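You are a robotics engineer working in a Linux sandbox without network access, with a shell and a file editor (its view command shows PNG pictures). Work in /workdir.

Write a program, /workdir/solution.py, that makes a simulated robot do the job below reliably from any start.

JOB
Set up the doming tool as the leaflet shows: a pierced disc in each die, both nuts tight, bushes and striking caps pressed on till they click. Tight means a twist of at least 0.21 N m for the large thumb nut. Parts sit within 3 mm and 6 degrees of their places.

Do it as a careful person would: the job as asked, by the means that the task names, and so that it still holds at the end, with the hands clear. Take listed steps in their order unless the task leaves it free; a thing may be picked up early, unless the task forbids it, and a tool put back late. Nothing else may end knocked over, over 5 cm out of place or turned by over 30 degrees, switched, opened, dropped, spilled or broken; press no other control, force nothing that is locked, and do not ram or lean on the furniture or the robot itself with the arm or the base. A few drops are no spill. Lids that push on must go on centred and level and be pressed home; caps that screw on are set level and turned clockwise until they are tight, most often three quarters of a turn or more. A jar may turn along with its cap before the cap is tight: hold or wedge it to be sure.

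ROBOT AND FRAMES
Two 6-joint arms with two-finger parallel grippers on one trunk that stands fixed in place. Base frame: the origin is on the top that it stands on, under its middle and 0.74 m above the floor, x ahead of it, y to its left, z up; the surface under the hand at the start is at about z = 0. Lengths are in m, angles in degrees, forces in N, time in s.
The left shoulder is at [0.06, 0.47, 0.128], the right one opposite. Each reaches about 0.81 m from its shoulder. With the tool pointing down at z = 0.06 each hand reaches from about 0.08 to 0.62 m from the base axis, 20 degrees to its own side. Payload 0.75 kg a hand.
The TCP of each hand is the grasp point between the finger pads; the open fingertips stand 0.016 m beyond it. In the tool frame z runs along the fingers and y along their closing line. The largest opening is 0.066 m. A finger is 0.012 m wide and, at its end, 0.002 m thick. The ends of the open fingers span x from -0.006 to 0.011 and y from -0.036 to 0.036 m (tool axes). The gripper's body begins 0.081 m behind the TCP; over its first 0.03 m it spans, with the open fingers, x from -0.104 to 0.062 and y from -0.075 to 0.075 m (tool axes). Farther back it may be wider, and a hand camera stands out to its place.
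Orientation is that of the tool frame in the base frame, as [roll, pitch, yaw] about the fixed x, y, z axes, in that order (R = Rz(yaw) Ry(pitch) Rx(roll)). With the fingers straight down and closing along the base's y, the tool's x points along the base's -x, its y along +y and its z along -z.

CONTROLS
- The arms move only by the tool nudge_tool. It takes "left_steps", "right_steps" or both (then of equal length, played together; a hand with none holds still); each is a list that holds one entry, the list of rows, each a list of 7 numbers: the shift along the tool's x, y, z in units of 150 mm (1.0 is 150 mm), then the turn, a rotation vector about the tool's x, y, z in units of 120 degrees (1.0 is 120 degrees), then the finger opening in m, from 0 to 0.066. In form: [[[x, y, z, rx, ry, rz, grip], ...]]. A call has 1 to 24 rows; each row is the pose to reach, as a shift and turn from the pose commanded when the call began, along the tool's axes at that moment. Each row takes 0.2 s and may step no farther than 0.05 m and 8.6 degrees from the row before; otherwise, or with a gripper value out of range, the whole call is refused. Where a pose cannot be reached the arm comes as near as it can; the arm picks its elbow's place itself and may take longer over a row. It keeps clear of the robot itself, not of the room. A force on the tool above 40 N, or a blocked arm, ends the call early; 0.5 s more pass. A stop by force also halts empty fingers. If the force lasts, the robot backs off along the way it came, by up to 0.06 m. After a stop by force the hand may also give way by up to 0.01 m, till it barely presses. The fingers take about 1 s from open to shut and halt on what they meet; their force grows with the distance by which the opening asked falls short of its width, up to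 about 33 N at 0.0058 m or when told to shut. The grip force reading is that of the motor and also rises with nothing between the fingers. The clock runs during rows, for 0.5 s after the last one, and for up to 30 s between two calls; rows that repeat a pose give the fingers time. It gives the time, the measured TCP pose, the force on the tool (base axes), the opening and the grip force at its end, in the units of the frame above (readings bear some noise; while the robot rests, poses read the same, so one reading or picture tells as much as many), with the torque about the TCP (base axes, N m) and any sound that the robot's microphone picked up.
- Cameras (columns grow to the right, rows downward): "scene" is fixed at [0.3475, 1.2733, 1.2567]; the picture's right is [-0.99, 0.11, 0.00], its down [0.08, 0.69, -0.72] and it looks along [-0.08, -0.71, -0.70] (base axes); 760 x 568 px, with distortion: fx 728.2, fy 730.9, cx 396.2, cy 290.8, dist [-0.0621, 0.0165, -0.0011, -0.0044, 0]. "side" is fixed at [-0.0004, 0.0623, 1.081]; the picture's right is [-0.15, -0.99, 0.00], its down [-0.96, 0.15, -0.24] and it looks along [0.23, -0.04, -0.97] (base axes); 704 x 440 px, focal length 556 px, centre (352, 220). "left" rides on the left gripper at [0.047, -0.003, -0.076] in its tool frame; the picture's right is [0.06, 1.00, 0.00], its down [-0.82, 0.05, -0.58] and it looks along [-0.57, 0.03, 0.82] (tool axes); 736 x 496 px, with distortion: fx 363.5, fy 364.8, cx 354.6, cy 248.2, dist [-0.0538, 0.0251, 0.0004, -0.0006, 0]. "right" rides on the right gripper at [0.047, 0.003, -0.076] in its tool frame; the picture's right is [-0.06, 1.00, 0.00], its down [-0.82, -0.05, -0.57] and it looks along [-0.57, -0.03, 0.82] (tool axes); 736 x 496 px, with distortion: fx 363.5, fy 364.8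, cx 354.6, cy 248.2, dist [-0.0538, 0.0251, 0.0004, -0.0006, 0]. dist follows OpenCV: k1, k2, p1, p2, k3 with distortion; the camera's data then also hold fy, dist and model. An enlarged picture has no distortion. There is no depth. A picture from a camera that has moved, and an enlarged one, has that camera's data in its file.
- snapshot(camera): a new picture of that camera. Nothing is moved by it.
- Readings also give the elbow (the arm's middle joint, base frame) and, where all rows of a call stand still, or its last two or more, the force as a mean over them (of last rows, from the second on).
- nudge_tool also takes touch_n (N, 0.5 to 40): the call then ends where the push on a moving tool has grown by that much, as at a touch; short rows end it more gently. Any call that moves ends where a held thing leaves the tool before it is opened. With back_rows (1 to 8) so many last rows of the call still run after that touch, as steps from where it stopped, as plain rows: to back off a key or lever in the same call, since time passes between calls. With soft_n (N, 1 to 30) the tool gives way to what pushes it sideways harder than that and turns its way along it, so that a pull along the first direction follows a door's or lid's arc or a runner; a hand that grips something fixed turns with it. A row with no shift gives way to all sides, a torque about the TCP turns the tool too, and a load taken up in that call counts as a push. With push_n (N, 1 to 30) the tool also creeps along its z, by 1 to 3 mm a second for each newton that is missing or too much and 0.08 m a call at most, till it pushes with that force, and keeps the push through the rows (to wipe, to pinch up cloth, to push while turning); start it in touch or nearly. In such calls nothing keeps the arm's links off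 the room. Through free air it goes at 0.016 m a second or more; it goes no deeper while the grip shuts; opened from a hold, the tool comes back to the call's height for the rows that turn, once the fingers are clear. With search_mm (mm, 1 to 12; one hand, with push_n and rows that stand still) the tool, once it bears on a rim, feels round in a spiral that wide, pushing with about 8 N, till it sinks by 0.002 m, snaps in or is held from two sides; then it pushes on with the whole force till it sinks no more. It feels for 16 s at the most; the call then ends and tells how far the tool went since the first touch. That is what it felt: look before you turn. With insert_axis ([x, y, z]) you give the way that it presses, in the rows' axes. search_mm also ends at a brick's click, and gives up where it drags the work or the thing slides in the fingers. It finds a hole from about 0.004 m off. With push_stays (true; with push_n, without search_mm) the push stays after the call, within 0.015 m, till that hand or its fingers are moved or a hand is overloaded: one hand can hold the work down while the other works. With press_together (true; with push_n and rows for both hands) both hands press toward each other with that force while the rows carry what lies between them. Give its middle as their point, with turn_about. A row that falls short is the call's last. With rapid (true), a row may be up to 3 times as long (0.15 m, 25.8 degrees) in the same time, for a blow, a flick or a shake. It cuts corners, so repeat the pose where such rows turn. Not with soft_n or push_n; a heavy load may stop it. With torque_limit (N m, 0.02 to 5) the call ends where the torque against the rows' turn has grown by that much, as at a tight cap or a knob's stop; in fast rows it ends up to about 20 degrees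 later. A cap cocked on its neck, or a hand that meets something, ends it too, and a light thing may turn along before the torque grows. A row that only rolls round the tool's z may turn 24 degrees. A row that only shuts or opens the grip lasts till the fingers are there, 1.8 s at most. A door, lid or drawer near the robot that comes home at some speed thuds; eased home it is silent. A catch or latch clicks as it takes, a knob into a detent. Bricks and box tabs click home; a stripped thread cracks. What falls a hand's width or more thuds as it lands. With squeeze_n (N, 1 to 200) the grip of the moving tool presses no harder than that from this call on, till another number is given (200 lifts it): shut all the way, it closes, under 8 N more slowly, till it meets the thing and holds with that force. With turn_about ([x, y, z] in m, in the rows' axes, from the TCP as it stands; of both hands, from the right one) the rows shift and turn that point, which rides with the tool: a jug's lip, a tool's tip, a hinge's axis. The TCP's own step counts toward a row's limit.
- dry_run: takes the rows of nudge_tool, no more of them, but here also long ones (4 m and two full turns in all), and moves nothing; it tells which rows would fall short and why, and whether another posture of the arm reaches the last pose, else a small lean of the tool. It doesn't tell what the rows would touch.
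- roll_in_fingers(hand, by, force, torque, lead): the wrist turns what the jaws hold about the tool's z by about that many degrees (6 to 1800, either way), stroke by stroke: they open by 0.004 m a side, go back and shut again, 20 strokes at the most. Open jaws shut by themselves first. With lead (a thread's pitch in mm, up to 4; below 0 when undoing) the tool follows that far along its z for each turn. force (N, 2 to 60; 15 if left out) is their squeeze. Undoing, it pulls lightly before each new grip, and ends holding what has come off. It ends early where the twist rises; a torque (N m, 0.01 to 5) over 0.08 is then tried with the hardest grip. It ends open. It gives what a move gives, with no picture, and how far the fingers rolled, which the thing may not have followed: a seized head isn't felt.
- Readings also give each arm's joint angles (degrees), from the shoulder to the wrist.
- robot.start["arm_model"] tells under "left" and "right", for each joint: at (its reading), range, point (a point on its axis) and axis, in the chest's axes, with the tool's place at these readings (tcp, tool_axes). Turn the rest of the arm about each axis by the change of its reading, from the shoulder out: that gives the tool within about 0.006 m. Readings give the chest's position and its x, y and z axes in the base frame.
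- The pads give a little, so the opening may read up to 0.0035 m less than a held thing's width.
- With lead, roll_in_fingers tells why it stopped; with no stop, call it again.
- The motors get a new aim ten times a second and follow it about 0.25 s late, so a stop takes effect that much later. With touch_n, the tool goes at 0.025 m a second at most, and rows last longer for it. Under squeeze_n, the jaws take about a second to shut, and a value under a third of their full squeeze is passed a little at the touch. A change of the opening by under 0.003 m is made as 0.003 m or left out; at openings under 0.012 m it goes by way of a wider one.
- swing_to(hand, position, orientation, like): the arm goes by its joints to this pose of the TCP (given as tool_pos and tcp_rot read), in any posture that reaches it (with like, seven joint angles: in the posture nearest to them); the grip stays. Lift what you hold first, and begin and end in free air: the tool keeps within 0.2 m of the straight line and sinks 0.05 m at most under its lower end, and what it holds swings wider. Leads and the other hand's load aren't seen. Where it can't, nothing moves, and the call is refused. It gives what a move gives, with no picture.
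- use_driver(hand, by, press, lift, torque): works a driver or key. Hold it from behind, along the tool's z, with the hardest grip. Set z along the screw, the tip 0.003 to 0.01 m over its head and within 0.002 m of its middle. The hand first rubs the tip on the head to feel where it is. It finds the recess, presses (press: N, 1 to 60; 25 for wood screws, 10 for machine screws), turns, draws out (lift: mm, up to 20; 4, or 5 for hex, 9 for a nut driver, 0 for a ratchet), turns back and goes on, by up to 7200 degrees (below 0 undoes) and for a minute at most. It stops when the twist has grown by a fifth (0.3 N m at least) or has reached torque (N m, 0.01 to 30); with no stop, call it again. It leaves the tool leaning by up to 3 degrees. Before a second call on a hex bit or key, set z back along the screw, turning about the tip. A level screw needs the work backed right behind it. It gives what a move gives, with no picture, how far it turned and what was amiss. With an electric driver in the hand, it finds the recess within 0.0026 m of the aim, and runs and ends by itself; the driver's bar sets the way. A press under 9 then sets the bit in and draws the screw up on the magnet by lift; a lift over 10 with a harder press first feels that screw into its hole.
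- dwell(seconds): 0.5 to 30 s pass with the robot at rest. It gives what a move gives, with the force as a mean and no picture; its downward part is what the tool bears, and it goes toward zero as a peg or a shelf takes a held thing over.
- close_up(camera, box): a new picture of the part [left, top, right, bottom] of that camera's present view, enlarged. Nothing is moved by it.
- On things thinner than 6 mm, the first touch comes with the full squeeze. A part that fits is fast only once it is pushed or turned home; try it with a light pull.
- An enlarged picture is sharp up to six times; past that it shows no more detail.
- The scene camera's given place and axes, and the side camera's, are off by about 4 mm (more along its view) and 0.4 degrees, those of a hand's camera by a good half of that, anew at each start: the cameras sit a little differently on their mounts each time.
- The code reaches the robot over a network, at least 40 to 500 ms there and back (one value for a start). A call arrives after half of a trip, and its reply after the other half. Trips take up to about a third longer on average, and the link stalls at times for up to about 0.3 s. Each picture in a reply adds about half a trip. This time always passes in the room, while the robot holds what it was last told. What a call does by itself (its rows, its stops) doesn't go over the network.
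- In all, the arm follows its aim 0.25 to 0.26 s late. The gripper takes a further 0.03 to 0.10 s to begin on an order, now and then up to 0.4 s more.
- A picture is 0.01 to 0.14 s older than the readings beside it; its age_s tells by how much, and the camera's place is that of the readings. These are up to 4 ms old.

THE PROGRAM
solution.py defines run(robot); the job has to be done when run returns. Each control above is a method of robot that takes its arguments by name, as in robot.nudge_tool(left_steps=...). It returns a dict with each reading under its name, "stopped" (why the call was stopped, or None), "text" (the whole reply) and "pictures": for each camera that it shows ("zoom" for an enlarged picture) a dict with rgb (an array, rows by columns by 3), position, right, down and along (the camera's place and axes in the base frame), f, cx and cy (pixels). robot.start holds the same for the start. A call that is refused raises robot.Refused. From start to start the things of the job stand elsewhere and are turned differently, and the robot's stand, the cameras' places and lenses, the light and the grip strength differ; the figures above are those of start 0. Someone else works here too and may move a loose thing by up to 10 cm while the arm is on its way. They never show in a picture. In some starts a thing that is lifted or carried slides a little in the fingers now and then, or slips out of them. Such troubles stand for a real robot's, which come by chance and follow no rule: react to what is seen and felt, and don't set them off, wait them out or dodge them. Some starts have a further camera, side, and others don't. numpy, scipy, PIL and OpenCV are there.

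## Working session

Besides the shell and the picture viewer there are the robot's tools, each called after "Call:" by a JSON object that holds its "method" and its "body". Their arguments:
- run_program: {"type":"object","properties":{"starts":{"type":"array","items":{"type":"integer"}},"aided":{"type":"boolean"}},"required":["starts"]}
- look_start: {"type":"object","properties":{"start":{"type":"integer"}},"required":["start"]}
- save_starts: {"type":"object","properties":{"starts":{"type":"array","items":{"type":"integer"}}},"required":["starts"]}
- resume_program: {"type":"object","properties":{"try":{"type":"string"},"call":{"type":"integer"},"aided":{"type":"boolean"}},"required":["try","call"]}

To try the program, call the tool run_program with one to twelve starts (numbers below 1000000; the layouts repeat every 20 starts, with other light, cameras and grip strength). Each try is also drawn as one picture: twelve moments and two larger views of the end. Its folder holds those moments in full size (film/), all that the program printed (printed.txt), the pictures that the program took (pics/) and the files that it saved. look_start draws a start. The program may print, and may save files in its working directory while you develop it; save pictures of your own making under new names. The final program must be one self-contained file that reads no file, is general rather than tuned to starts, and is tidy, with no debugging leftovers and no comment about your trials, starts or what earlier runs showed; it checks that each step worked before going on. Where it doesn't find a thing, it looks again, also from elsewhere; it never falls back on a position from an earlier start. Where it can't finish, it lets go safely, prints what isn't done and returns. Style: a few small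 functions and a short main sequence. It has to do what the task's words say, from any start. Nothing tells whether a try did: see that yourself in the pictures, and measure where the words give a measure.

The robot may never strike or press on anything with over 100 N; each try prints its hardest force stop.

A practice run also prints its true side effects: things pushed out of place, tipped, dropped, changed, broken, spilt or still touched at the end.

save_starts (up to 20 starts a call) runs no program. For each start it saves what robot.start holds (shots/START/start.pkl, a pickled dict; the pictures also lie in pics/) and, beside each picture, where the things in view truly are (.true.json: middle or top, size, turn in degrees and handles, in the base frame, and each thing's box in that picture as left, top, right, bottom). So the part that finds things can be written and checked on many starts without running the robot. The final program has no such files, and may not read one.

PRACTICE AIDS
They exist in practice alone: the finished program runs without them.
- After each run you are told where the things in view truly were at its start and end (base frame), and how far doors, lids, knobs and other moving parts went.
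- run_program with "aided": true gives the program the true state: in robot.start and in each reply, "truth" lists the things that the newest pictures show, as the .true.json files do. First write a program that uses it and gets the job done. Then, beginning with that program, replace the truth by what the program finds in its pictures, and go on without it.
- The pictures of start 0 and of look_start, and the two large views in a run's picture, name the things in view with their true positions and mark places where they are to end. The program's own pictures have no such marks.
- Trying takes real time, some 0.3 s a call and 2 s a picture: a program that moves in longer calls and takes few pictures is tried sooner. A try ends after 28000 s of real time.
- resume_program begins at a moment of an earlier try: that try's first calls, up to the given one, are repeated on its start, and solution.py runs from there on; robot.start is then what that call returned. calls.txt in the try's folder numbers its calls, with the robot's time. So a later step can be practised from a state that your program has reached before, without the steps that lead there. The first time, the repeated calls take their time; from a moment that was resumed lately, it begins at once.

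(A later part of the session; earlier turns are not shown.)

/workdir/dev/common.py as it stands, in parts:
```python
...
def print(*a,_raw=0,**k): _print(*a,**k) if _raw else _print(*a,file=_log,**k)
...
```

View /workdir/v/a.png

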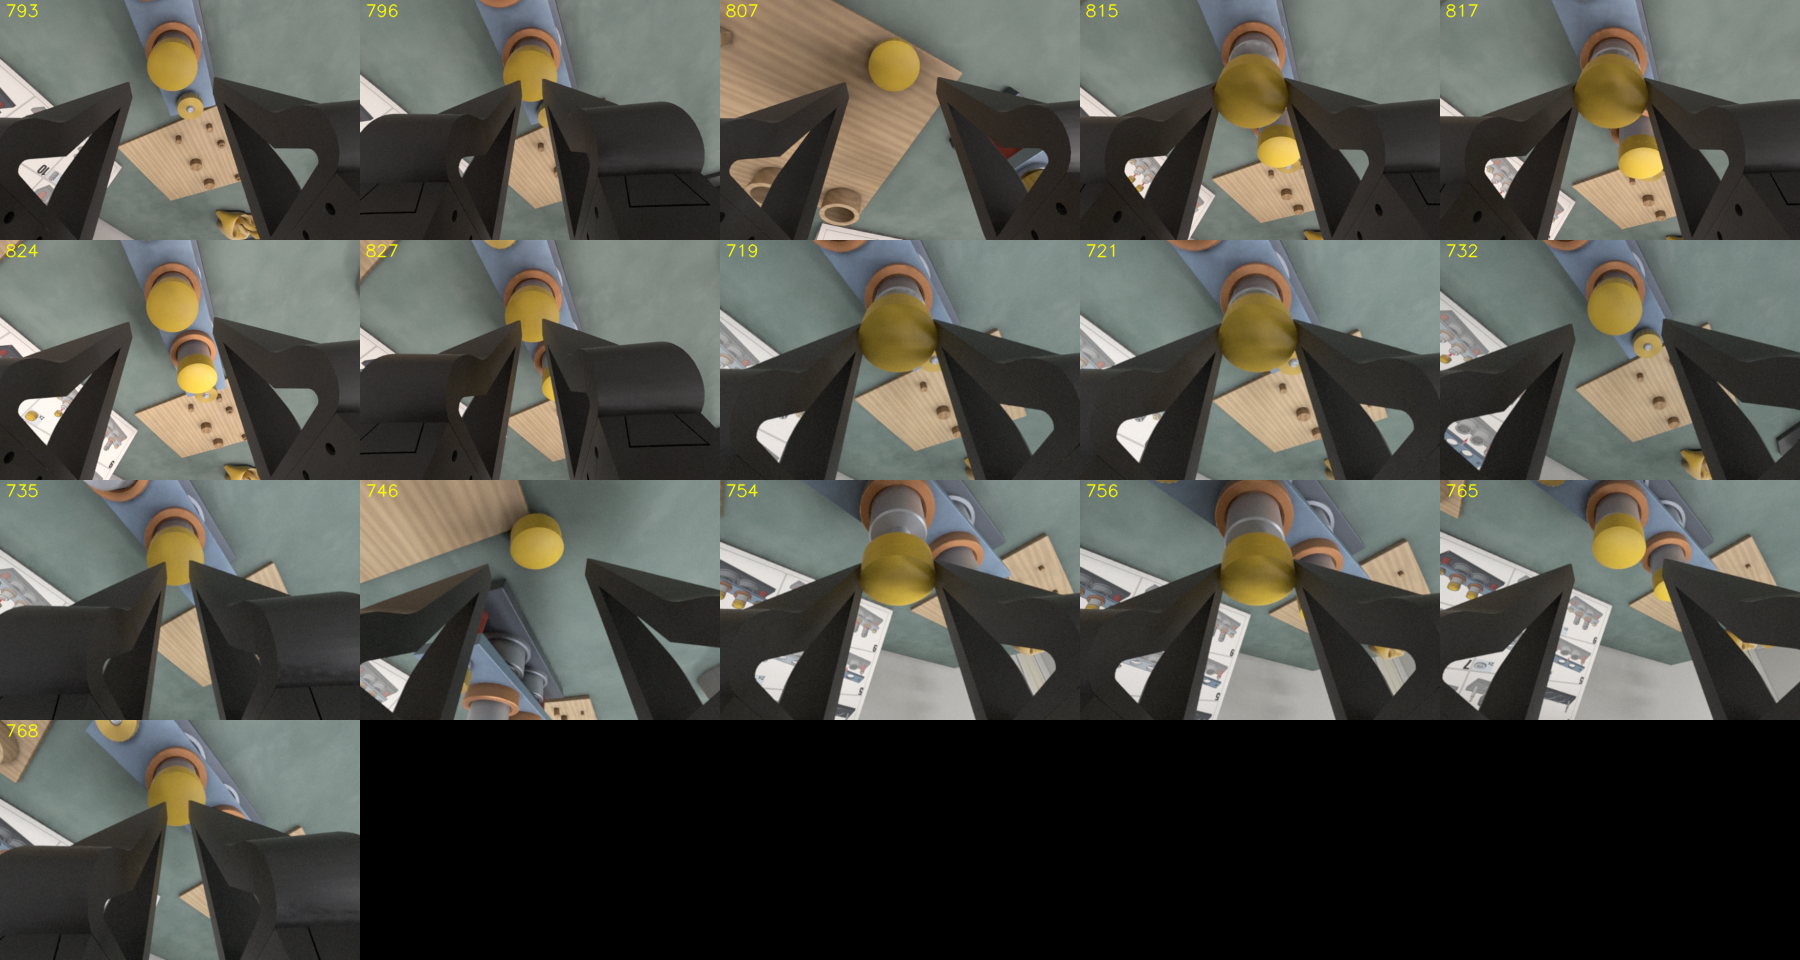

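```bash
cd /workdir; cat runs/*/log.txt | grep HEARD | awk '{$1="";$2="";print}' | sort | uniq -c; python3 - <<'E'
import glob,re
for f in sorted(glob.glob('/workdir/runs/0[345]*/log.txt')):
    L=open(f).read().split('\n')
    for i,l in enumerate(L):
        if 'HEARD' in l and 'snap' in l:
            nxt=[m for m in L[i+1:i+3] if m.strip()]
            prev=L[i-1]
            if 'press' not in prev:
                print(f.split('/')[-2]); print('\n'.join(x[:150] for x in L[i-2:i+6]))
E
```

```text
      1   pop
    247   snap
      9   thud
030_start2
 813 1316s r bolster assembly [0.3 0.2 -0.1][-0.0 0.0 -0.2] 0.75
 820 1324s r  lowered  [0.3 0.3 6.9]2 [-1.1 0.1 3.3]2 [-1.0 -0.0 0.5]5 [-0.4 0.6 0.2]8 36.7
   HEARD 822 snap
 824 1328s r cap seat [0.1 1.0 0.0][1.0 -1.4 0.0] 1.24
 824 1328s r bolster assembly [-0.2 0.4 -0.1][-0.0 -0.0 -0.2] 0.65
 827 1332s r cap check [0.2 0.3 0.1][-0.2 -1.6 0.2] 1.27
 831 1337s r  press  [0.9 1.7 4.4]14 11.9
== checkpoint 832 cap 06:28:05
030_start5
 611  947s r bolster assembly [0.1 -0.0 0.0][-0.0 -0.0 -0.0] 0.66
 615  952s r  lowered  [-0.3 -0.1 7.2]3 [-0.3 -1.3 3.5]2 [-0.5 0.1 0.5]8 36.3
   HEARD 617 snap
 619  955s r cap seat [-0.7 0.5 0.5][0.0 -0.3 -0.0] 1.22
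 619  955s r bolster assembly [-0.4 0.2 0.0][-0.0 -0.0 -0.1] 0.68
 624  967s l cap check [0.6 0.3 -1.3][0.6 -0.5 -0.1] 1.17
 630  974s l  press  [0.7 -0.7 5.3]14 12.4
== checkpoint 631 cap 06:22:10
032_start1
 736 1297s r bolster assembly [0.2 -0.1 -0.1][0.0 0.0 -0.0] 0.71
 741 1304s r  lowered  [0.2 -0.1 8.1]0 [-0.7 1.0 4.1]3 [-1.1 0.2 0.7]-0 [-1.1 0.3 0.6]3 37.1
   HEARD 743 snap
 745 1308s r bolster assembly [-0.3 -0.1 -0.1][0.0 0.0 -0.0] 0.80
 745 1308s r cap seat [0.1 0.1 0.8][0.8 -0.3 0.0] 1.22
 748 1312s r cap check [0.1 0.2 0.2][-0.3 -0.7 0.0] 1.23
 752 1318s r  press  [2.3 1.4 4.1]13 12.0
== checkpoint 753 cap 07:38:52
032_start13
 698 1308s r bolster assembly [0.2 -0.4 -0.2][0.0 0.0 0.1] 0.62
 702 1314s r  lowered  [0.2 0.2 9.4]4 [0.7 -0.1 5.6]3 [0.5 -0.6 1.6]4 [1.1 0.1 -0.2]6 36.2
   HEARD 704 snap
 706 1319s r bolster assembly [0.3 0.3 0.2][0.0 0.0 0.0] 0.66
 706 1319s r cap seat [0.8 -0.0 0.0][0.3 -2.4 0.1] 1.15
 709 1323s r cap check [0.7 -0.0 -0.0][0.0 -1.4 0.0] 1.20
 713 1329s r  press  [1.6 1.2 4.7]14 12.4
== checkpoint 714 cap 07:37:53
032_start13
 726 1351s r bolster assembly [-0.0 0.1 -0.0][0.0 0.0 -0.1] 0.57
 731 1359s r  lowered  [-0.0 -0.5 9.1]2 [-0.8 0.4 5.0]4 [-0.8 0.1 1.1]4 [-0.5 0.6 0.3]8 36.2
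   HEARD 733 snap
 735 1363s r bolster assembly [-0.2 -0.3 0.5][0.0 0.0 -0.0] 0.65
 735 1363s r cap seat [0.0 0.6 -0.2][1.4 -0.4 0.0] 1.13
 738 1367s r cap check [0.5 0.9 -0.3][0.0 -1.2 0.1] 1.20
 744 1376s r  press  [0.7 1.3 4.4]17 12.4
== checkpoint 745 cap 07:38:48
032_start2
 758 1332s r bolster assembly [0.0 0.1 -0.4][-0.0 -0.0 -0.1] 0.77
 765 1341s r  lowered  [-0.2 -0.2 6.2]2 [0.2 0.8 4.0]3 [0.1 0.5 1.0]4 [0.2 0.7 0.8]6 36.7
   HEARD 767 snap
 769 1345s r bolster assembly [0.1 -0.1 -0.4][-0.0 -0.0 -0.0] 0.74
 769 1345s r cap seat [0.3 0.9 1.1][0.7 -1.5 0.0] 1.25
 772 1348s r cap check [0.4 0.8 0.6][-0.7 -1.2 0.0] 1.25
 778 1356s r  press  [0.3 0.8 4.7]16 11.9
== checkpoint 779 cap 07:38:19
032_start3
 713 1116s r bolster assembly [-0.1 0.3 -0.1][0.0 -0.0 0.0] 0.75
 719 1123s r  lowered  [0.2 0.2 8.9]3 [0.4 -0.6 4.4]3 [-0.1 -0.4 0.9]4 [-0.0 -0.2 0.7]6 36.2
   HEARD 721 snap
 723 1127s r bolster assembly [-0.0 -0.1 -0.1][-0.0 -0.0 0.0] 0.75
 723 1127s r cap seat [0.1 0.6 0.4][0.2 -1.8 -0.1] 1.23
 726 1130s r cap check [0.3 0.6 0.4][-0.6 -1.5 0.1] 1.26
 732 1137s r  press  [1.6 0.2 4.5]16 12.5
== checkpoint 733 cap 07:36:22
035_start10
 675 1178s r bolster assembly [0.3 0.3 -0.3][-0.0 0.0 0.1] 0.66
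 679 1184s r  lowered  [-0.1 -0.2 8.3]1 [0.5 0.4 5.3]4 [0.2 -0.2 2.4]4 [0.5 -0.0 -0.7]5 36.4
   HEARD 681 snap
 683 1188s r bolster assembly [-0.2 0.1 -0.1][-0.0 0.0 -0.0] 0.67
 683 1188s r cap seat [0.2 0.4 0.7][1.3 -0.9 0.0] 1.19
 686 1191s r cap check [0.2 0.3 0.2][0.5 -0.9 0.0] 1.26
 689 1196s r  press  [-0.1 1.3 4.7]14 12.4
== checkpoint 690 cap 09:11:15
035_start10
 702 1215s r bolster assembly [-0.0 -0.1 -0.1][0.0 0.0 -0.0] 0.63
 705 1219s r  lowered  [0.5 0.2 8.2]3 [-0.1 0.2 2.8]3 [-0.2 0.9 -0.4]6 37.1
   HEARD 707 snap
 709 1223s r bolster assembly [-0.5 0.2 0.3][0.0 0.0 -0.0] 0.65
 709 1223s r cap seat [0.9 1.0 0.4][0.5 -0.1 -0.0] 1.22
 712 1228s r cap check [1.0 0.2 -0.5][-0.9 -1.6 0.1] 1.24
 715 1232s r  press  [0.6 0.7 4.6]16 12.1
== checkpoint 716 cap 09:12:03
035_start11
 726 1508s r bolster assembly [-0.1 0.3 -0.4][-0.0 0.0 -0.0] 0.70
 730 1514s r  lowered  [0.7 -0.2 7.4]3 [0.1 -0.2 1.6]3 [0.2 -0.3 -0.6]8 36.2
   HEARD 732 snap
 734 1519s r bolster assembly [-0.1 -0.3 -0.2][-0.0 0.0 -0.1] 0.74
 734 1519s r cap seat [0.5 0.3 1.0][1.3 -0.5 0.0] 1.20
 737 1524s r cap check [0.8 0.3 0.9][0.5 -1.0 -0.0] 1.23
 743 1533s r  press  [0.2 2.1 3.8]13 12.4
== checkpoint 744 cap 09:16:44
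035_start4
 776 1344s r bolster assembly [-0.0 0.1 0.2][-0.0 -0.0 0.0] 0.70
 779 1348s r  lowered  [0.0 0.1 7.9]4 [0.1 0.1 3.4]2 [-0.1 -0.6 -0.8]5 36.4
   HEARD 781 snap
 783 1352s r bolster assembly [0.2 0.3 0.4][-0.0 -0.0 0.1] 0.75
 783 1352s r cap seat [-0.5 -0.1 -0.3][-0.2 -1.2 0.0] 1.20
 786 1356s r cap check [-0.6 -0.1 -0.4][-0.7 -1.0 0.1] 1.26
 790 1361s r  press  [0.5 2.4 4.4]14 12.3
== checkpoint 791 cap 09:14:58
040_start29
 680 1116s l cap seat [0.4 -1.0 -1.4][-0.3 0.1 -0.0] 1.17
 683 1120s l cap check [0.1 -0.1 0.0][1.2 -0.9 -0.3] 1.15
   HEARD 690 snap
 690 1128s l  press  [0.0 -1.4 5.1]20 11.8
== checkpoint 691 cap 11:25:54
 691 1130s r  leg cap [188.6 -175.9 17.3] lean 1 tool 1 pitch 0 cost 0.0 
 696 1141s r cap check [-0.2 0.5 -0.5][1.5 -2.1 0.1] 1.21
 700 1146s r cap grip open 36.3 [1.8 3.6 18.7]
040_start36
 646 1036s r bolster assembly [-0.5 0.0 0.2][0.0 0.0 0.0] 0.63
 649 1040s r  lowered  [-0.1 0.3 7.6]3 [0.2 -0.5 3.5]3 [0.0 -0.2 -0.6]4 36.8
   HEARD 651 snap
 653 1043s r bolster assembly [0.1 0.0 0.0][0.0 0.0 -0.0] 0.62
 653 1043s r cap seat [0.0 -0.3 0.8][0.2 -0.8 0.0] 1.20
 656 1047s r cap check [-0.1 0.0 0.3][-0.8 -0.0 0.1] 1.22
 660 1052s r  press  [1.1 1.6 4.3]14 11.9
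== checkpoint 661 cap 11:24:25
043_start20
  709 1329s r cap seat [0.8 0.0 -0.9][0.3 0.4 0.0] 1.15
  714 1342s l cap check [1.8 1.0 -0.1][1.1 -1.1 -0.2] 1.19
   HEARD 719 snap
  721 1352s l  press  [0.8 -0.3 5.6]11 12.2
== checkpoint 722 cap 13:16:42
  722 1354s r  leg cap [233.2 -258.4 18.0] lean 2 tool 2 pitch 0 cost 0.0 
  727 1365s r cap check [0.1 0.0 -1.2][0.1 -2.1 0.2] 1.19
  733 1374s r cap grip open 36.9 [3.2 3.6 17.3]
043_start21
  683 1176s r bolster assembly [-0.2 0.3 -0.1][0.0 0.0 -0.0] 0.70
  690 1185s r  lowered  [0.2 -0.0 6.1]2 [0.0 0.9 1.5]3 [0.0 0.8 -1.2]5 36.4
   HEARD 692 snap
  694 1189s r bolster assembly [-0.3 -0.1 -0.3][0.0 0.0 -0.1] 0.74
  694 1189s r cap seat [0.6 0.7 0.5][0.7 -1.1 0.0] 1.17
  697 1193s r cap check [0.9 0.8 0.1][-0.5 -0.6 0.2] 1.21
  704 1202s r  press  [-0.1 1.3 5.1]17 12.6
== checkpoint 705 cap 13:14:00
043_start35
  689 1087s r bolster assembly [0.1 -0.1 0.1][0.0 -0.0 0.1] 0.64
  693 1092s r  lowered  [0.6 0.1 8.0]4 [0.2 -0.5 2.7]4 [0.2 -0.4 -1.2]4 36.3
   HEARD 695 snap
  697 1095s r bolster assembly [-0.1 -0.2 -0.1][-0.0 0.0 0.1] 0.70
  697 1095s r cap seat [0.5 0.1 -0.4][0.0 -1.8 -0.0] 1.21
  700 1099s r cap check [0.7 0.3 -0.4][-0.6 -1.9 0.3] 1.24
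  707 1107s r  press  [1.0 0.8 5.2]17 12.5
== checkpoint 708 cap 13:12:15
043_start39
  738 1079s r bolster assembly [-0.2 -0.0 -0.1][0.0 0.0 0.0] 0.73
  743 1085s r  lowered  [-0.2 -0.5 7.6]1 [-0.6 0.8 4.6]4 [-0.5 0.4 -1.0]4 36.9
   HEARD 745 snap
  747 1088s r bolster assembly [-0.2 -0.1 -0.0][-0.0 -0.0 0.0] 0.71
  747 1088s r cap seat [0.5 0.6 0.1][-0.1 -1.5 0.0] 1.21
  750 1092s r cap check [0.8 0.7 0.1][-0.8 -1.4 0.2] 1.23
  753 1095s r  press  [0.9 -0.0 4.1]10 11.8
== checkpoint 754 cap 13:13:09
043_start55
  753 1136s r bolster assembly [0.1 0.1 0.2][0.0 0.0 -0.0] 0.56
  757 1141s r  lowered  [-0.0 0.4 7.2]3 [-0.4 -0.9 1.7]3 [0.1 -0.4 -2.0]6 37.1
   HEARD 759 snap
  761 1145s r bolster assembly [-0.1 0.3 0.0][0.0 0.0 0.0] 0.70
  761 1145s r cap seat [-0.3 -0.1 -0.8][0.5 -0.8 -0.0] 1.22
  764 1148s r cap check [-0.3 -0.0 0.7][-0.8 -0.7 0.0] 1.25
  769 1154s r  press  [0.9 2.1 4.2]15 11.9
== checkpoint 770 cap 13:14:21
044_start42
  742 1332s r bolster assembly [0.0 -0.2 -0.3][-0.0 -0.0 -0.1] 0.69
  747 1339s r  lowered  [-0.3 -0.2 7.2]2 [0.9 -0.3 2.2]2 [1.2 -0.3 -1.0]5 36.4
   HEARD 749 snap
  751 1344s r bolster assembly [0.1 -0.0 0.1][-0.0 -0.0 0.1] 0.76
  751 1344s r cap seat [0.6 0.2 0.3][-0.7 -0.8 0.0] 1.16
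  754 1348s r cap check [0.9 -0.1 -0.0][-0.3 -2.0 -0.1] 1.27
  759 1355s r  press  [0.6 0.5 4.1]14 12.5
== checkpoint 760 cap 13:53:20
044_start42
  799 1431s r bolster assembly [-0.1 0.2 -0.2][0.0 -0.0 0.0] 0.66
  803 1437s r  lowered  [-0.2 -0.3 7.5]4 [0.1 0.6 3.4]4 [-0.2 0.5 -0.8]6 36.3
   HEARD 805 snap
  807 1441s r bolster assembly [0.3 0.1 0.7][0.0 -0.0 -0.0] 0.69
  807 1441s r cap seat [-0.3 0.3 -0.5][-1.2 0.2 -0.0] 1.22
  810 1446s r cap check [-0.2 0.3 -0.3][-0.3 -1.5 0.1] 1.26
  814 1451s r  press  [1.3 2.0 4.0]14 12.3
== checkpoint 815 cap 13:55:09
044_start44
  802 1425s r bolster assembly [0.0 0.2 -0.1][-0.0 -0.0 -0.0] 0.69
  807 1432s r  lowered  [0.2 -0.0 6.5]1 [0.3 0.7 2.6]3 [0.3 0.5 -0.0]5 36.1
   HEARD 809 snap
  811 1436s r bolster assembly [-0.1 -0.1 0.2][-0.0 -0.0 0.1] 0.68
  811 1436s r cap seat [0.1 0.6 0.1][0.2 -1.0 -0.0] 1.23
  814 1440s r cap check [0.3 0.4 0.2][-0.6 -0.5 -0.0] 1.27
  821 1449s r  press  [0.6 1.3 4.8]19 12.2
== checkpoint 822 cap 13:54:51
044_start45
  652  999s r bolster assembly [-0.3 -0.1 -0.1][0.0 0.0 0.0] 0.72
  655 1003s r  lowered  [0.1 0.4 5.9]3 [-0.1 0.6 2.3]3 [0.0 0.2 -1.7]5 36.2
   HEARD 657 snap
  659 1007s r bolster assembly [-0.3 0.2 0.2][0.0 0.0 -0.0] 0.71
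  659 1007s r cap seat [0.1 0.7 -0.4][-0.2 -0.6 -0.0] 1.20
  664 1018s l cap check [0.3 -0.1 -0.5][0.7 -0.1 0.0] 1.12
  671 1026s l  press  [0.5 -1.3 5.1]18 12.4
== checkpoint 672 cap 13:48:00
044_start49
  732 1394s l bolster assembly [-0.1 -0.1 -0.3][0.0 0.0 -0.1] 0.62
  736 1401s l  lowered  [0.0 -0.2 7.0]4 [-0.1 0.0 2.9]3 [0.5 -0.9 -1.1]5 36.7
   HEARD 738 snap
  740 1405s l bolster assembly [-0.0 0.1 0.2][0.0 0.0 0.0] 0.67
  740 1405s l cap seat [0.6 -1.2 -0.8][0.2 0.1 -0.0] 1.18
  743 1410s l cap check [0.4 -0.7 0.3][0.7 0.1 -0.0] 1.26
  750 1420s l  press  [0.1 -0.7 4.9]17 11.7
== checkpoint 751 cap 13:54:01
045_start62
  905 1832s r cap seat [0.4 0.1 -1.7][-0.1 -0.9 0.0] 1.15
  908 1837s r cap check [0.3 0.5 -0.4][-0.2 -0.6 -0.1] 1.18
   HEARD 915 snap
  915 1848s r  press  [-0.2 1.0 4.6]23 11.9
VIEWS full cap -36 919 922
== checkpoint 922 cap 15:01:31
DONE

046_start60
  768 1264s r bolster assembly [0.2 -0.0 0.0][-0.0 0.0 0.0] 0.69
  771 1268s r  lowered  [-0.4 0.0 7.9]3 [-0.7 -0.3 3.2]3 [-0.5 0.0 -1.9]4 36.7
   HEARD 773 snap
  775 1272s r bolster assembly [-0.2 -0.3 -0.3][-0.0 0.0 0.1] 0.73
  775 1272s r cap seat [0.3 0.4 -0.4][0.0 0.2 -0.0] 1.14
  775 1272s r  bare 0.20
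  780 1284s l cap check [0.3 0.6 -1.3][1.2 -0.6 -0.2] 1.16
  787 1292s l  press  [0.7 -1.8 5.4]12 12.2
046_start60
  803 1317s r bolster assembly [0.1 0.2 0.1][-0.0 0.0 0.0] 0.68
  808 1324s r  lowered  [0.6 0.4 8.6]3 [0.1 -0.1 2.8]3 [0.5 0.4 -0.8]3 36.7
   HEARD 810 snap
  812 1328s r bolster assembly [-0.2 -0.7 0.4][-0.0 0.0 0.1] 0.69
  812 1328s r cap seat [0.7 0.5 -1.1][0.3 -0.8 -0.0] 1.16
  812 1328s r  bare 0.17
  815 1332s r cap check [0.8 0.9 1.1][-1.2 -0.7 0.2] 1.21
  820 1338s r  press  [1.1 1.6 4.4]14 11.5
048_start87
 1103 2092s r  bare 0.27
 1106 2096s r cap check [0.0 -0.3 -0.4][-0.5 -1.1 0.2] 1.23
   HEARD 1110 snap
 1113 2106s r  press  [0.9 0.4 5.1]9 12.0
== checkpoint 1114 cap 18:30:24
 1114 2107s r  leg cap [267.8 -206.0 16.3] lean 1 tool 1 pitch 0 cost 0.0 
 1118 2119s r cap check [-0.3 -0.6 0.4][2.2 -0.3 -0.3] 1.22
 1122 2125s r cap grip open 36.8 [-1.8 -9.3 14.6]
050_start104
  766 1346s r bolster assembly [-0.3 -0.0 0.0][0.0 0.0 0.0] 0.72
  770 1352s r  lowered  [0.2 0.3 6.5]3 [-0.5 -0.4 3.1]3 [-0.6 -0.8 -0.5]2 36.5
   HEARD 772 snap
  774 1357s r bolster assembly [0.6 -0.0 0.4][0.0 -0.0 0.0] 0.69
  774 1357s r cap seat [0.1 -0.1 -0.1][0.7 -1.4 -0.0] 1.23
  774 1357s r  bare 0.26
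  777 1360s r cap check [0.1 -0.2 -0.3][-0.8 -2.1 0.2] 1.20
  782 1367s r  press  [1.3 1.6 4.3]14 12.5
050_start104
  796 1389s r bolster assembly [0.0 -0.2 -0.3][0.0 0.0 -0.0] 0.62
  799 1393s r  lowered  [-0.7 0.2 7.8]4 [0.4 -0.6 2.9]4 [0.1 0.5 -1.2]6 36.8
   HEARD 801 snap
  803 1398s r bolster assembly [0.2 0.3 0.2][0.0 -0.0 0.1] 0.68
  803 1398s r cap seat [0.1 0.0 0.0][0.3 -1.4 -0.0] 1.23
  803 1398s r  bare 0.24
  806 1402s r cap check [0.0 -0.2 -0.2][-0.6 -1.8 0.2] 1.25
  813 1411s r  press  [1.8 1.0 4.8]19 12.2
050_start114
  828 1571s r bolster assembly [0.2 -0.1 0.2][0.0 0.0 -0.1] 0.60
  831 1576s r  lowered  [0.1 -0.1 7.1]3 [-0.7 0.0 1.8]4 [-0.4 0.4 -0.8]3 36.5
   HEARD 833 snap
  835 1580s r bolster assembly [0.2 -0.2 0.5][0.0 -0.0 0.1] 0.67
  835 1580s r cap seat [-0.6 -0.1 0.3][0.8 0.6 0.0] 1.22
  835 1580s r  bare 0.27
  839 1589s r cap check [-2.0 -1.6 -0.7][-0.6 -0.8 -0.2] 1.25
  843 1596s r  press  [0.2 1.7 3.5]13 12.5
051_start125
  669 1024s r  bare 0.19
  674 1036s l cap check [0.8 0.4 -0.5][0.9 -0.4 -0.1] 1.17
   HEARD 681 snap
  681 1044s l  press  [-0.5 -1.2 4.5]19 12.3
== checkpoint 682 cap 21:07:27
  682 1045s r  leg cap [201.6 -164.9 16.9] lean 1 tool 1 pitch 0 cost 0.0 
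  687 1056s r cap check [0.0 -0.0 -0.1][-0.0 0.1 0.0] 0.06
cap: it isn't where it should be
051_start128
  730 1183s r bolster assembly [-0.0 -0.2 0.1][-0.0 0.0 -0.1] 0.49
  735 1190s r  lowered  [0.2 0.2 7.9]2 [-0.3 -0.5 2.7]2 [-0.6 -1.3 -2.5]7 36.5
   HEARD 737 snap
  739 1194s r bolster assembly [-0.0 0.0 -0.3][-0.0 -0.0 0.0] 0.58
  739 1194s r cap seat [0.5 -0.6 -0.7][-0.7 -1.8 0.0] 1.15
  739 1194s r  bare 0.24
  742 1198s r cap check [0.6 -1.0 -0.9][-1.2 -1.3 0.2] 1.17
  749 1206s r  press  [0.6 0.5 5.5]19 12.5
051_start130
  745 1147s r bolster assembly [0.1 0.2 0.2][0.0 -0.0 -0.0] 0.65
  749 1151s r  lowered  [-0.3 -0.4 8.3]4 [-0.2 0.0 4.6]3 [-0.1 0.5 0.9]3 [-0.3 -0.0 -1.1]5 36.3
   HEARD 751 snap
  753 1155s r bolster assembly [0.3 -0.0 0.1][0.0 -0.0 -0.1] 0.72
  753 1155s r cap seat [-0.1 -0.4 0.0][0.6 -0.5 0.0] 1.21
  753 1155s r  bare 0.27
  756 1159s r cap check [0.5 -0.2 -0.4][0.7 -1.4 0.1] 1.24
  763 1166s r  press  [1.7 2.0 5.0]17 12.6
051_start130
  790 1199s r  bare 0.18
  793 1203s r cap check [0.1 0.7 -0.4][-1.1 -1.0 0.0] 1.20
   HEARD 800 snap
  800 1211s r  press  [0.7 1.1 3.6]18 12.0
== checkpoint 801 cap 21:09:44
DONE

051_start135
  846 1304s r bolster assembly [0.3 -0.2 0.5][0.0 0.0 0.1] 0.71
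  851 1310s r  lowered  [-0.4 -0.1 5.6]-0 [0.1 0.2 0.8]4 [-0.2 -0.5 -1.2]3 36.8
   HEARD 853 snap
  855 1313s r bolster assembly [-0.4 0.0 -0.2][-0.0 0.0 -0.0] 0.72
  855 1313s r cap seat [0.5 -0.3 -0.9][-0.0 -1.3 -0.0] 1.21
  855 1313s r  bare 0.24
  858 1317s r cap check [0.9 -0.5 0.2][-0.7 -1.3 0.1] 1.22
  865 1324s r  press  [1.1 0.9 5.1]18 11.9
051_start154
  745 1196s r bolster assembly [-0.1 -0.1 -0.1][0.0 -0.0 -0.0] 0.60
  748 1200s r  lowered  [0.4 -0.3 7.4]3 [-1.3 0.6 1.7]0 [0.2 0.4 -1.7]5 37.0
   HEARD 750 snap
  752 1204s r bolster assembly [0.3 0.1 0.2][0.0 -0.0 0.0] 0.64
  752 1204s r cap seat [0.1 -0.2 0.5][-0.7 -0.5 -0.0] 1.18
  752 1204s r  bare 0.24
  755 1208s r cap check [0.2 -0.0 0.3][-0.5 -0.8 -0.1] 1.23
  759 1213s r  press  [0.3 0.9 4.5]15 11.8
052_start131
  856 1330s r bolster assembly [-0.2 -0.2 0.2][-0.0 -0.0 0.1] 0.54
  861 1336s r  lowered  [0.1 0.5 6.6]2 [-0.1 0.2 2.6]3 [0.0 -0.0 -1.3]5 36.3
   HEARD 863 snap
  865 1340s r bolster assembly [-0.2 -0.5 0.2][-0.0 -0.0 0.0] 0.63
  865 1340s r cap seat [0.6 0.5 -1.5][-0.7 0.3 0.0] 1.18
  865 1340s r  bare 0.20
  868 1343s r cap check [0.7 0.6 0.2][-1.3 0.2 0.2] 1.21
  875 1350s r  press  [0.3 1.4 5.5]21 12.1
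```

```bash
cd /workdir; grep -B8 -A8 "HEARD.*pop" runs/*/log.txt | cut -c1-200; cp solution.py old/final_j.py; cat > solution.py <<'E'
def run(robot):
    def show(tag, r):
        print(tag, r.get("heard"), r["right_tool_pos"], r["right_ft_force"], r["right_opening"],
              [t["middle"] for t in r.get("truth", []) if "cap" in str(t.get("name"))])
    show("start", robot.start)
    for i in range(7):
        r = robot.nudge_tool(right_steps=[[[0, 0, s * 0.004 / 0.15, 0, 0, 0, 0.012] for s in (0.5, 1, 1)]])
        show(i, r)
        if r["right_ft_force"][2] > 30 or r.get("stopped"):
            break
    show("up", robot.nudge_tool(right_steps=[[[0, 0, -s * 0.07 / 0.15, 0, 0, 0, 0.012] for s in (0.25, 0.5, 0.75, 1)]]))
E
```

```text
runs/051_start127/log.txt-  659 1117s l punch check [-0.7 -1.1 2.4][-1.5 -0.4 -0.0] 1.19
runs/051_start127/log.txt-  664 1124s l punch grip open 35.3 [-13.0 55.0 1.6]
runs/051_start127/log.txt-  669 1136s l punch hand [0.9 0.5 0.1][-0.2 0.2 0.2] 1.08 1.27 
runs/051_start127/log.txt-  669 1136s l bolster assembly [1.8 -0.6 0.3][-0.0 -0.0 0.1] 0.39
runs/051_start127/log.txt-  682 1161s l bolster assembly [0.5 1.1 0.9][0.0 0.0 -0.0] 0.67
runs/051_start127/log.txt-  684 1166s l punch hand [0.3 0.5 -0.5][-0.3 -0.0 0.3] 1.10 1.29 
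runs/051_start127/log.txt-  684 1166s l bolster assembly [3.2 0.8 -0.0][0.0 0.0 -0.1] 0.39
runs/051_start127/log.txt-  697 1190s l bolster assembly [-0.2 -0.1 0.4][0.0 0.0 -0.1] 0.68
runs/051_start127/log.txt:   HEARD 704 pop
runs/051_start127/log.txt-  704 1204s l  lowered  [1.3 -2.8 40.9]6 [-0.5 -1.4 41.5]8 35.3
runs/051_start127/log.txt-  707 1210s l punch hand [1.8 0.1 -0.2][0.1 -0.2 -0.2] 1.30 1.27 
runs/051_start127/log.txt-  707 1210s l bolster assembly [0.9 -0.3 0.0][0.0 -0.0 -0.3] 0.58
runs/051_start127/log.txt-  709 1212s l punch hand [-0.3 -0.2 -0.1][0.1 -0.2 -0.1] 1.27 1.25 
runs/051_start127/log.txt-  709 1212s l bolster assembly [0.4 -0.3 -0.0][0.0 0.0 -0.0] 0.59
runs/051_start127/log.txt-  720 1226s l  lowered  [-1.2 -0.1 35.1]-2 [0.0 0.5 32.4]0 [0.1 0.5 29.2]0 [-0.4 -0.8 16.6]-1 [-0.7 0.1 3.2]0 [-0.8 0.9 1.2]0 [-0.7 0.7 0.2]0 35.3
runs/051_start127/log.txt-  724 1230s l bolster assembly [-0.0 0.1 0.0][0.0 -0.0 0.1] 0.55
runs/051_start127/log.txt-  724 1230s l punch seat [0.4 -0.2 0.5][-0.2 -0.4 0.0] 1.23
```

Call:
{"method": "resume_program", "body": {"try": "055_start230", "call": 772}}

```text
start 230: the program ran to its end; ended at 1197 s after 6 calls; force stops 0; side effects: none; picture: runs/056_start230/film.png
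truly, at the start (base frame, m): die bolster middle [0.3, -0.14, 0.046], turned -90.0 degrees; guide plate middle [0.345, -0.505, 0.026], turned 0.0 degrees; cup die middle [0.433, 0.154, 0.024], turned 95.0 degrees; pierced disc middle [0.35, 0.205, 0.024], turned -90.0 degrees; post sleeve middle [0.287, 0.143, 0.03], turned -177.0 degrees; thick washer middle [0.285, 0.215, 0.021], turned -90.0 degrees; doming punch middle [0.433, -0.335, 0.044], turned -90.0 degrees; cup die middle [0.421, 0.038, 0.024], turned 153.0 degrees; pierced disc middle [0.35, 0.13, 0.024], turned -90.0 degrees; post sleeve middle [0.262, 0.029, 0.03], turned 156.0 degrees; thick washer middle [0.285, 0.1, 0.021], turned -90.0 degrees; doming punch middle [0.433, -0.42, 0.044], turned -90.0 degrees; large thumb nut middle [0.224, 0.201, 0.017], turned -5.0 degrees; guide bush middle [0.312, -0.349, 0.02], turned -13.0 degrees; striking cap middle [0.221, -0.286, 0.015], turned -150.0 degrees; large thumb nut middle [0.243, 0.08, 0.017], turned -90.0 degrees
truly, at the end (base frame, m): die bolster middle [0.3, -0.14, 0.046], turned -90.0 degrees; guide plate middle [0.3, -0.139, 0.065], turned 90.0 degrees; cup die middle [0.3, -0.176, 0.033], turned 48.0 degrees; pierced disc middle [0.3, -0.177, 0.046], turned -31.0 degrees; post sleeve middle [0.299, -0.238, 0.039], turned -155.0 degrees; thick washer middle [0.301, -0.042, 0.072], turned -108.0 degrees; doming punch middle [0.301, -0.103, 0.082], turned -45.0 degrees; cup die middle [0.301, -0.103, 0.033], turned 138.0 degrees; pierced disc middle [0.3, -0.104, 0.046], turned -105.0 degrees; post sleeve middle [0.3, -0.041, 0.039], turned 142.0 degrees; thick washer middle [0.3, -0.238, 0.072], turned 94.0 degrees; doming punch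 middle [0.3, -0.176, 0.082], turned -64.0 degrees; large thumb nut middle [0.3, -0.238, 0.081], turned -64.0 degrees; guide bush middle [0.3, -0.175, 0.072], turned -1.0 degrees; striking cap middle [0.3, -0.175, 0.12], turned 176.0 degrees; large thumb nut middle [0.3, -0.042, 0.081], turned -130.0 degrees
start None [0.3028, -0.1682, 0.1454] [2.7, 2.0, 12.2] 0.0119 []
0 None [0.3029, -0.1679, 0.1454] [0.7, 1.9, 16.6] 0.0119 []
1 None [0.3031, -0.1678, 0.1456] [0.7, 0.5, 22.1] 0.0119 []
2 pop [0.3043, -0.1659, 0.1456] [1.2, 0.4, 25.2] 0.0119 []
3 None [0.3061, -0.163, 0.1455] [0.3, 0.6, 26.6] 0.0122 []
4 None [0.3069, -0.1614, 0.1454] [3.3, 3.8, 32.3] 0.0122 []
up None [0.2994, -0.1706, 0.1767] [-0.1, 1.8, -4.4] 0.0119 []
```

```bash
cd /workdir; cp old/final_j.py solution.py; grep -n "def travel" -A32 src/70_bench.py; grep -n "class Bench" -A22 src/70_bench.py; grep -n "class Thing" -A48 src/30_shapes.py; cat fr.py; grep -n "heard" src/*.py; grep -n "def park" -A14 src/70_bench.py;  grep -n "def use" -A10 src/70_bench.py; cat sub.py; cat t46.py | head -20
```

```text
66:    def travel(self, goal):
67-        """Carry the hand, and what it holds, over all that stands on the way to this pose."""
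68-        arm, start = self.arm, self.arm.tool
69-        way = np.linspace(start[:2, 3], goal[:2, 3], 12)
70-        tops = [apply(body[0], body[3] * Z)[2] + (body[4] if abs(body[0][2, 2]) < 0.9 else 0)
71-                for thing in self.things() for body in thing.solid
72-                if norm(way - body[0][:2, 3], axis=1).min() < 0.15 + body[1]]
73-        points, level = hand_points(arm.opening)[0], max(tops + [0.04]) + 0.02
74-        if self.held:
75-            points = np.vstack([points, apply(inv(self.grasp), self.held.shape.edges[0])])
76-            level += DROOP.get(self.held.kind, 0)
77-        ends = [shifted(end, max(0, level - apply(end, points)[:, 2].min()) * Z) for end in (start, goal)]
78-        inward = [shifted(end, min(0, self.far_edge - 0.08 - end[0, 3]) * X) if self.fixed else end for end in ends]
79-        arm.move(*[within_reach(arm, stop) for stop in (ends[0], *inward, ends[1])])
80-        arm.move(goal, step=0.015)
81-
82-    def look_round(self, middle):
83-        """Pictures from all sides of the strip of the table about this y."""
84-        arm, pictures = self.arm, []
85-        for x, y, z, heading, pitch in VIEWS:
86-            view = pose(hand_axes(heading * DEG * arm.sign, pitch * DEG), [x, middle + y * arm.sign, z])
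87-            (arm.move if pictures else self.travel)(within_reach(arm, view))
88-            pictures.append(arm.look())
89-            if self.held:
90-                pictures[-1].clear = pictures[-1].without([Thing(self.held.kind, arm.tool @ inv(self.grasp))])
91-        return pictures
92-
93-    def survey(self):
94-        """Find the boards and the bolster, from other places if need be, and then the parts."""
95-        for aside in 0, 0.04, -0.04:
96-            with suppress(Setback):
97-                return self.search(self.find_landmarks(aside))
98-        raise Setback("the boards and the bolster weren't found")
17:class Bench:
18-    """The arms and all that is known of the things before them."""
19-
20-    def __init__(self, robot):
21-        self.arms = [Arm(robot, "left"), Arm(robot, "right")]
22-        self.arm = self.arms[0]
23-        self.fixed, self.loose, self.assembly, self.tried = [], [], [], []
24-        self.held = self.grasp = self.leaflet = None
25-
26-    def things(self, *leave_out):
27-        return [thing for thing in self.assembly + self.fixed + self.loose if thing not in leave_out]
28-
29-    def missing(self, kind):
30-        return PARTS[kind] - sum(thing.kind == kind for thing in self.things() + [self.held] * bool(self.held))
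31-
32-    def hand_is_full(self):
33-        width = GRIPS[self.held.kind][0] * MM if self.held else np.inf
34-        return self.arm.opening > 0.7 * width and "left the tool" not in self.arm.stopped
35-
36-    def place(self, x, height):
37-        """The pose of a seat, given in mm on the bolster."""
38-        return self.assembly[0].frame @ pose(position=np.array([x, 0, height]) * MM)
39-
131:class Thing:
132-    def __init__(self, kind, frame):
133-        self.kind, self.shape, self.frame = kind, SHAPES[kind], frame
134-
135-    @property
136-    def middle(self):
137-        return apply(self.frame, self.shape.middle)
138-
139-    @property
140-    def lowest(self):
141-        return apply(self.frame, self.shape.edges[0])[:, 2].min()
142-
143-    @property
144-    def either_way_up(self):
145-        return [self.frame, self.frame @ pose(turn(np.pi * X), self.shape.height * Z)]
146-
147-    @property
148-    def solid(self):
149-        """Bodies that enclose it: (frame at the middle, half length, half width, half height, corner radius)."""
150-        shape, bodies = self.shape, []
151-        if shape.block is not None:
152-            bodies.append((shape.block.mean(0), *(shape.block[1] - shape.block.mean(0)), 0))
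153-        for x, r, z, widen, rise in shape.walls[(shape.walls[:, 4] > 0.5 * MM) & (shape.walls[:, 3] >= 0)]:
154-            bodies.append(([x, 0, z + rise / 2], 0, 0, rise / 2, r + widen))
155-        return [(self.frame @ pose(position=middle), *sizes) for middle, *sizes in bodies]
156-
157-
158-class Group:
159-    """Several things seen as one rigid shape, in the frame of the first."""
160-
161-    def __init__(self, things):
162-        self.members = [Thing(thing.kind, inv(things[0].frame) @ thing.frame) for thing in things]
163-        self.middle = things[0].shape.middle
164-
165-    def outline(self, eye):
166-        edges = []
167-        for member in self.members:
168-            points, tangents = member.shape.outline(apply(inv(member.frame), eye))
169-            points = apply(member.frame, points)
170-            seen = ~hidden(eye, points, [other for other in self.members if other is not member])
171-            edges.append([points[seen], tangents[seen] @ member.frame[:3, :3].T])
172-        return np.concatenate(edges, axis=1)
173-
174-
175-def hidden(eye, points, things):
176-    """Which of these points the things hide from the eye."""
177-    rays, result = unit(points - eye), np.zeros(len(points), bool)
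178-    for thing in things:
179-        toward = thing.middle - eye
from rp import *
def surveyed(run):
    b=ck('044_start42',40); b.fixed=b.loose=b.assembly=[]
    d0={s:json.load(open(f'/workdir/runs/{run}/pics/000_{s}.json')) for s in('left','right')}
    for a in b.arms: a.offset=np.zeros(6); a.mount=a.given_mount; a.opening=0.0659
    S=sorted(snaps(run))[:14]; P=[picture(run,n,b) for n in S]; found={}
    for arm in b.arms[::-1]: found[arm]=calibrate_arm(arm,[p for p in P if p.arm is arm])
    (left,bolster),(right,_)=L=[found[a] for a in b.arms]
    join_arms(b.arms,L,P); print('fit',calibrate_joints(P,[left,right,bolster],(4,3,2)))
    b.assembly=[bolster]; b.loose=[]
    b.fixed=[left,right]+[Thing(k,bd.frame@pose(position=np.array([x,y,9])*MM)) for bd in(left,right) for k,x,y in FIXTURES[bd.kind]]
    return b,P
def show(items,w=480,cols=3,zoom=False):
    O=[]
    for p,things,label in items:
        o=cv2.resize((255*(p.rgb/255.)**.7).astype(np.uint8),None,fx=2,fy=2,interpolation=cv2.INTER_CUBIC)
        for t in things:
            Q,_=p.outline(t.shape,t.frame,[u for u in things if u is not t])
            if len(Q):
                for u,v in (p.pixels(apply(inv(p.camera)@t.frame,Q))+.5)*2-.5: cv2.circle(o,(int(u*16),int(v*16)),24,(0,255,0),-1,cv2.LINE_AA,4)
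        if zoom: o=o[:640,256:1216]
        o=cv2.resize(o,(w,w*2//3),interpolation=cv2.INTER_AREA); cv2.putText(o,label,(5,16),0,0.5,(255,255,0),1,cv2.LINE_AA); O.append(o)
    while len(O)%cols: O.append(np.zeros_like(O[0]))
    cv2.imwrite('/workdir/v/a.png',np.vstack([np.hstack(O[i:i+cols]) for i in range(0,len(O),cols)])[...,::-1])
src/20_arm.py:23:        self.grip, self.load, self.heard = WIDE_OPEN, 0, ""
src/20_arm.py:74:        self.heard += str(reply.get("heard", ""))
src/20_arm.py:131:        self.heard += str(reply.get("heard", ""))
src/85_fasten.py:109:    return any(word in arm.heard for arm in bench.arms for word in ("snap", "click"))
src/90_main.py:45:        arm.heard = ""
63:    def park(self):
64-        self.travel(pose(hand_axes(0), [0.28, 0.56 * self.arm.sign, 0.22]))
65-
66-    def travel(self, goal):
67-        """Carry the hand, and what it holds, over all that stands on the way to this pose."""
68-        arm, start = self.arm, self.arm.tool
69-        way = np.linspace(start[:2, 3], goal[:2, 3], 12)
70-        tops = [apply(body[0], body[3] * Z)[2] + (body[4] if abs(body[0][2, 2]) < 0.9 else 0)
71-                for thing in self.things() for body in thing.solid
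72-                if norm(way - body[0][:2, 3], axis=1).min() < 0.15 + body[1]]
73-        points, level = hand_points(arm.opening)[0], max(tops + [0.04]) + 0.02
74-        if self.held:
75-            points = np.vstack([points, apply(inv(self.grasp), self.held.shape.edges[0])])
76-            level += DROOP.get(self.held.kind, 0)
77-        ends = [shifted(end, max(0, level - apply(end, points)[:, 2].min()) * Z) for end in (start, goal)]
57:    def use(self, arm):
58-        """Give the room over the table to this arm, and park the other."""
59-        if arm is not self.arm:
60-            self.park()
61-            self.arm = arm
62-
63-    def park(self):
64-        self.travel(pose(hand_axes(0), [0.28, 0.56 * self.arm.sign, 0.22]))
65-
66-    def travel(self, goal):
67-        """Carry the hand, and what it holds, over all that stands on the way to this pose."""
def sub(f,a,b):
    s=open('/workdir/src/'+f.removesuffix('.py')+'.py').read(); assert s.count(a)==1,(f,a,s.count(a)); open('/workdir/src/'+f.removesuffix('.py')+'.py','w').write(s.replace(a,b))
def cut(f,a,b,new):
    s=open('/workdir/src/'+f.removesuffix('.py')+'.py').read(); i=s.index(a); j=s.index(b,i) if b else len(s); open('/workdir/src/'+f.removesuffix('.py')+'.py','w').write(s[:i]+new+s[j:])
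from t30 import *
run='053_start208'
b,P=surveyed(run); b.leaflet=find_leaflet(P,np.array([b.far_edge+0.01,(b.fixed[0].middle+b.fixed[1].middle)[1]/2,0]))
todo=[(s,x) for s in STEPS for x in s.xs]
A=sorted(snaps(run)); base=b.assembly[0]
near=min((36,-36),key=lambda x:b.place(x,0)[0,3])
b.assembly+=[Thing(s.kind,b.place(x,s.seat-s.travel)) for s,x in todo if s.kind not in('punch','cap') or s.kind=='punch' and x==near]
b.search([picture(run,n,b,0.0659) for n in (709,711,713,715,717,719)]); caps=[t for t in b.loose if t.kind=='cap']; print([(t.kind,(t.middle/MM).round()) for t in b.loose])
step=[s for s in STEPS if s.kind=='punch'][0]
for e in (765,787,809,834,857,880,905):
    S=[n for n in A if n<=e][-6:]; b.loose=list(caps)
    P=[picture(run,n,b,0.0659) for n in S]; side=b.arm.side; b.search(P)
    for t in b.loose[2:]:
        leg=plan(b,t,b.place(-near,step.release),(step.entry-step.release+12)*MM)
        print(S,side,t.kind,(t.middle/MM).round(),t.frame[:3,2].round(2),'%.2f'%t.score,'%.1f'%leg.cost,leg.arm and leg.arm.side,leg.arm and (leg.goal[:3,3]/MM).round(),flush=True)
    if len(b.loose)<3: print(S,side,'none')
```

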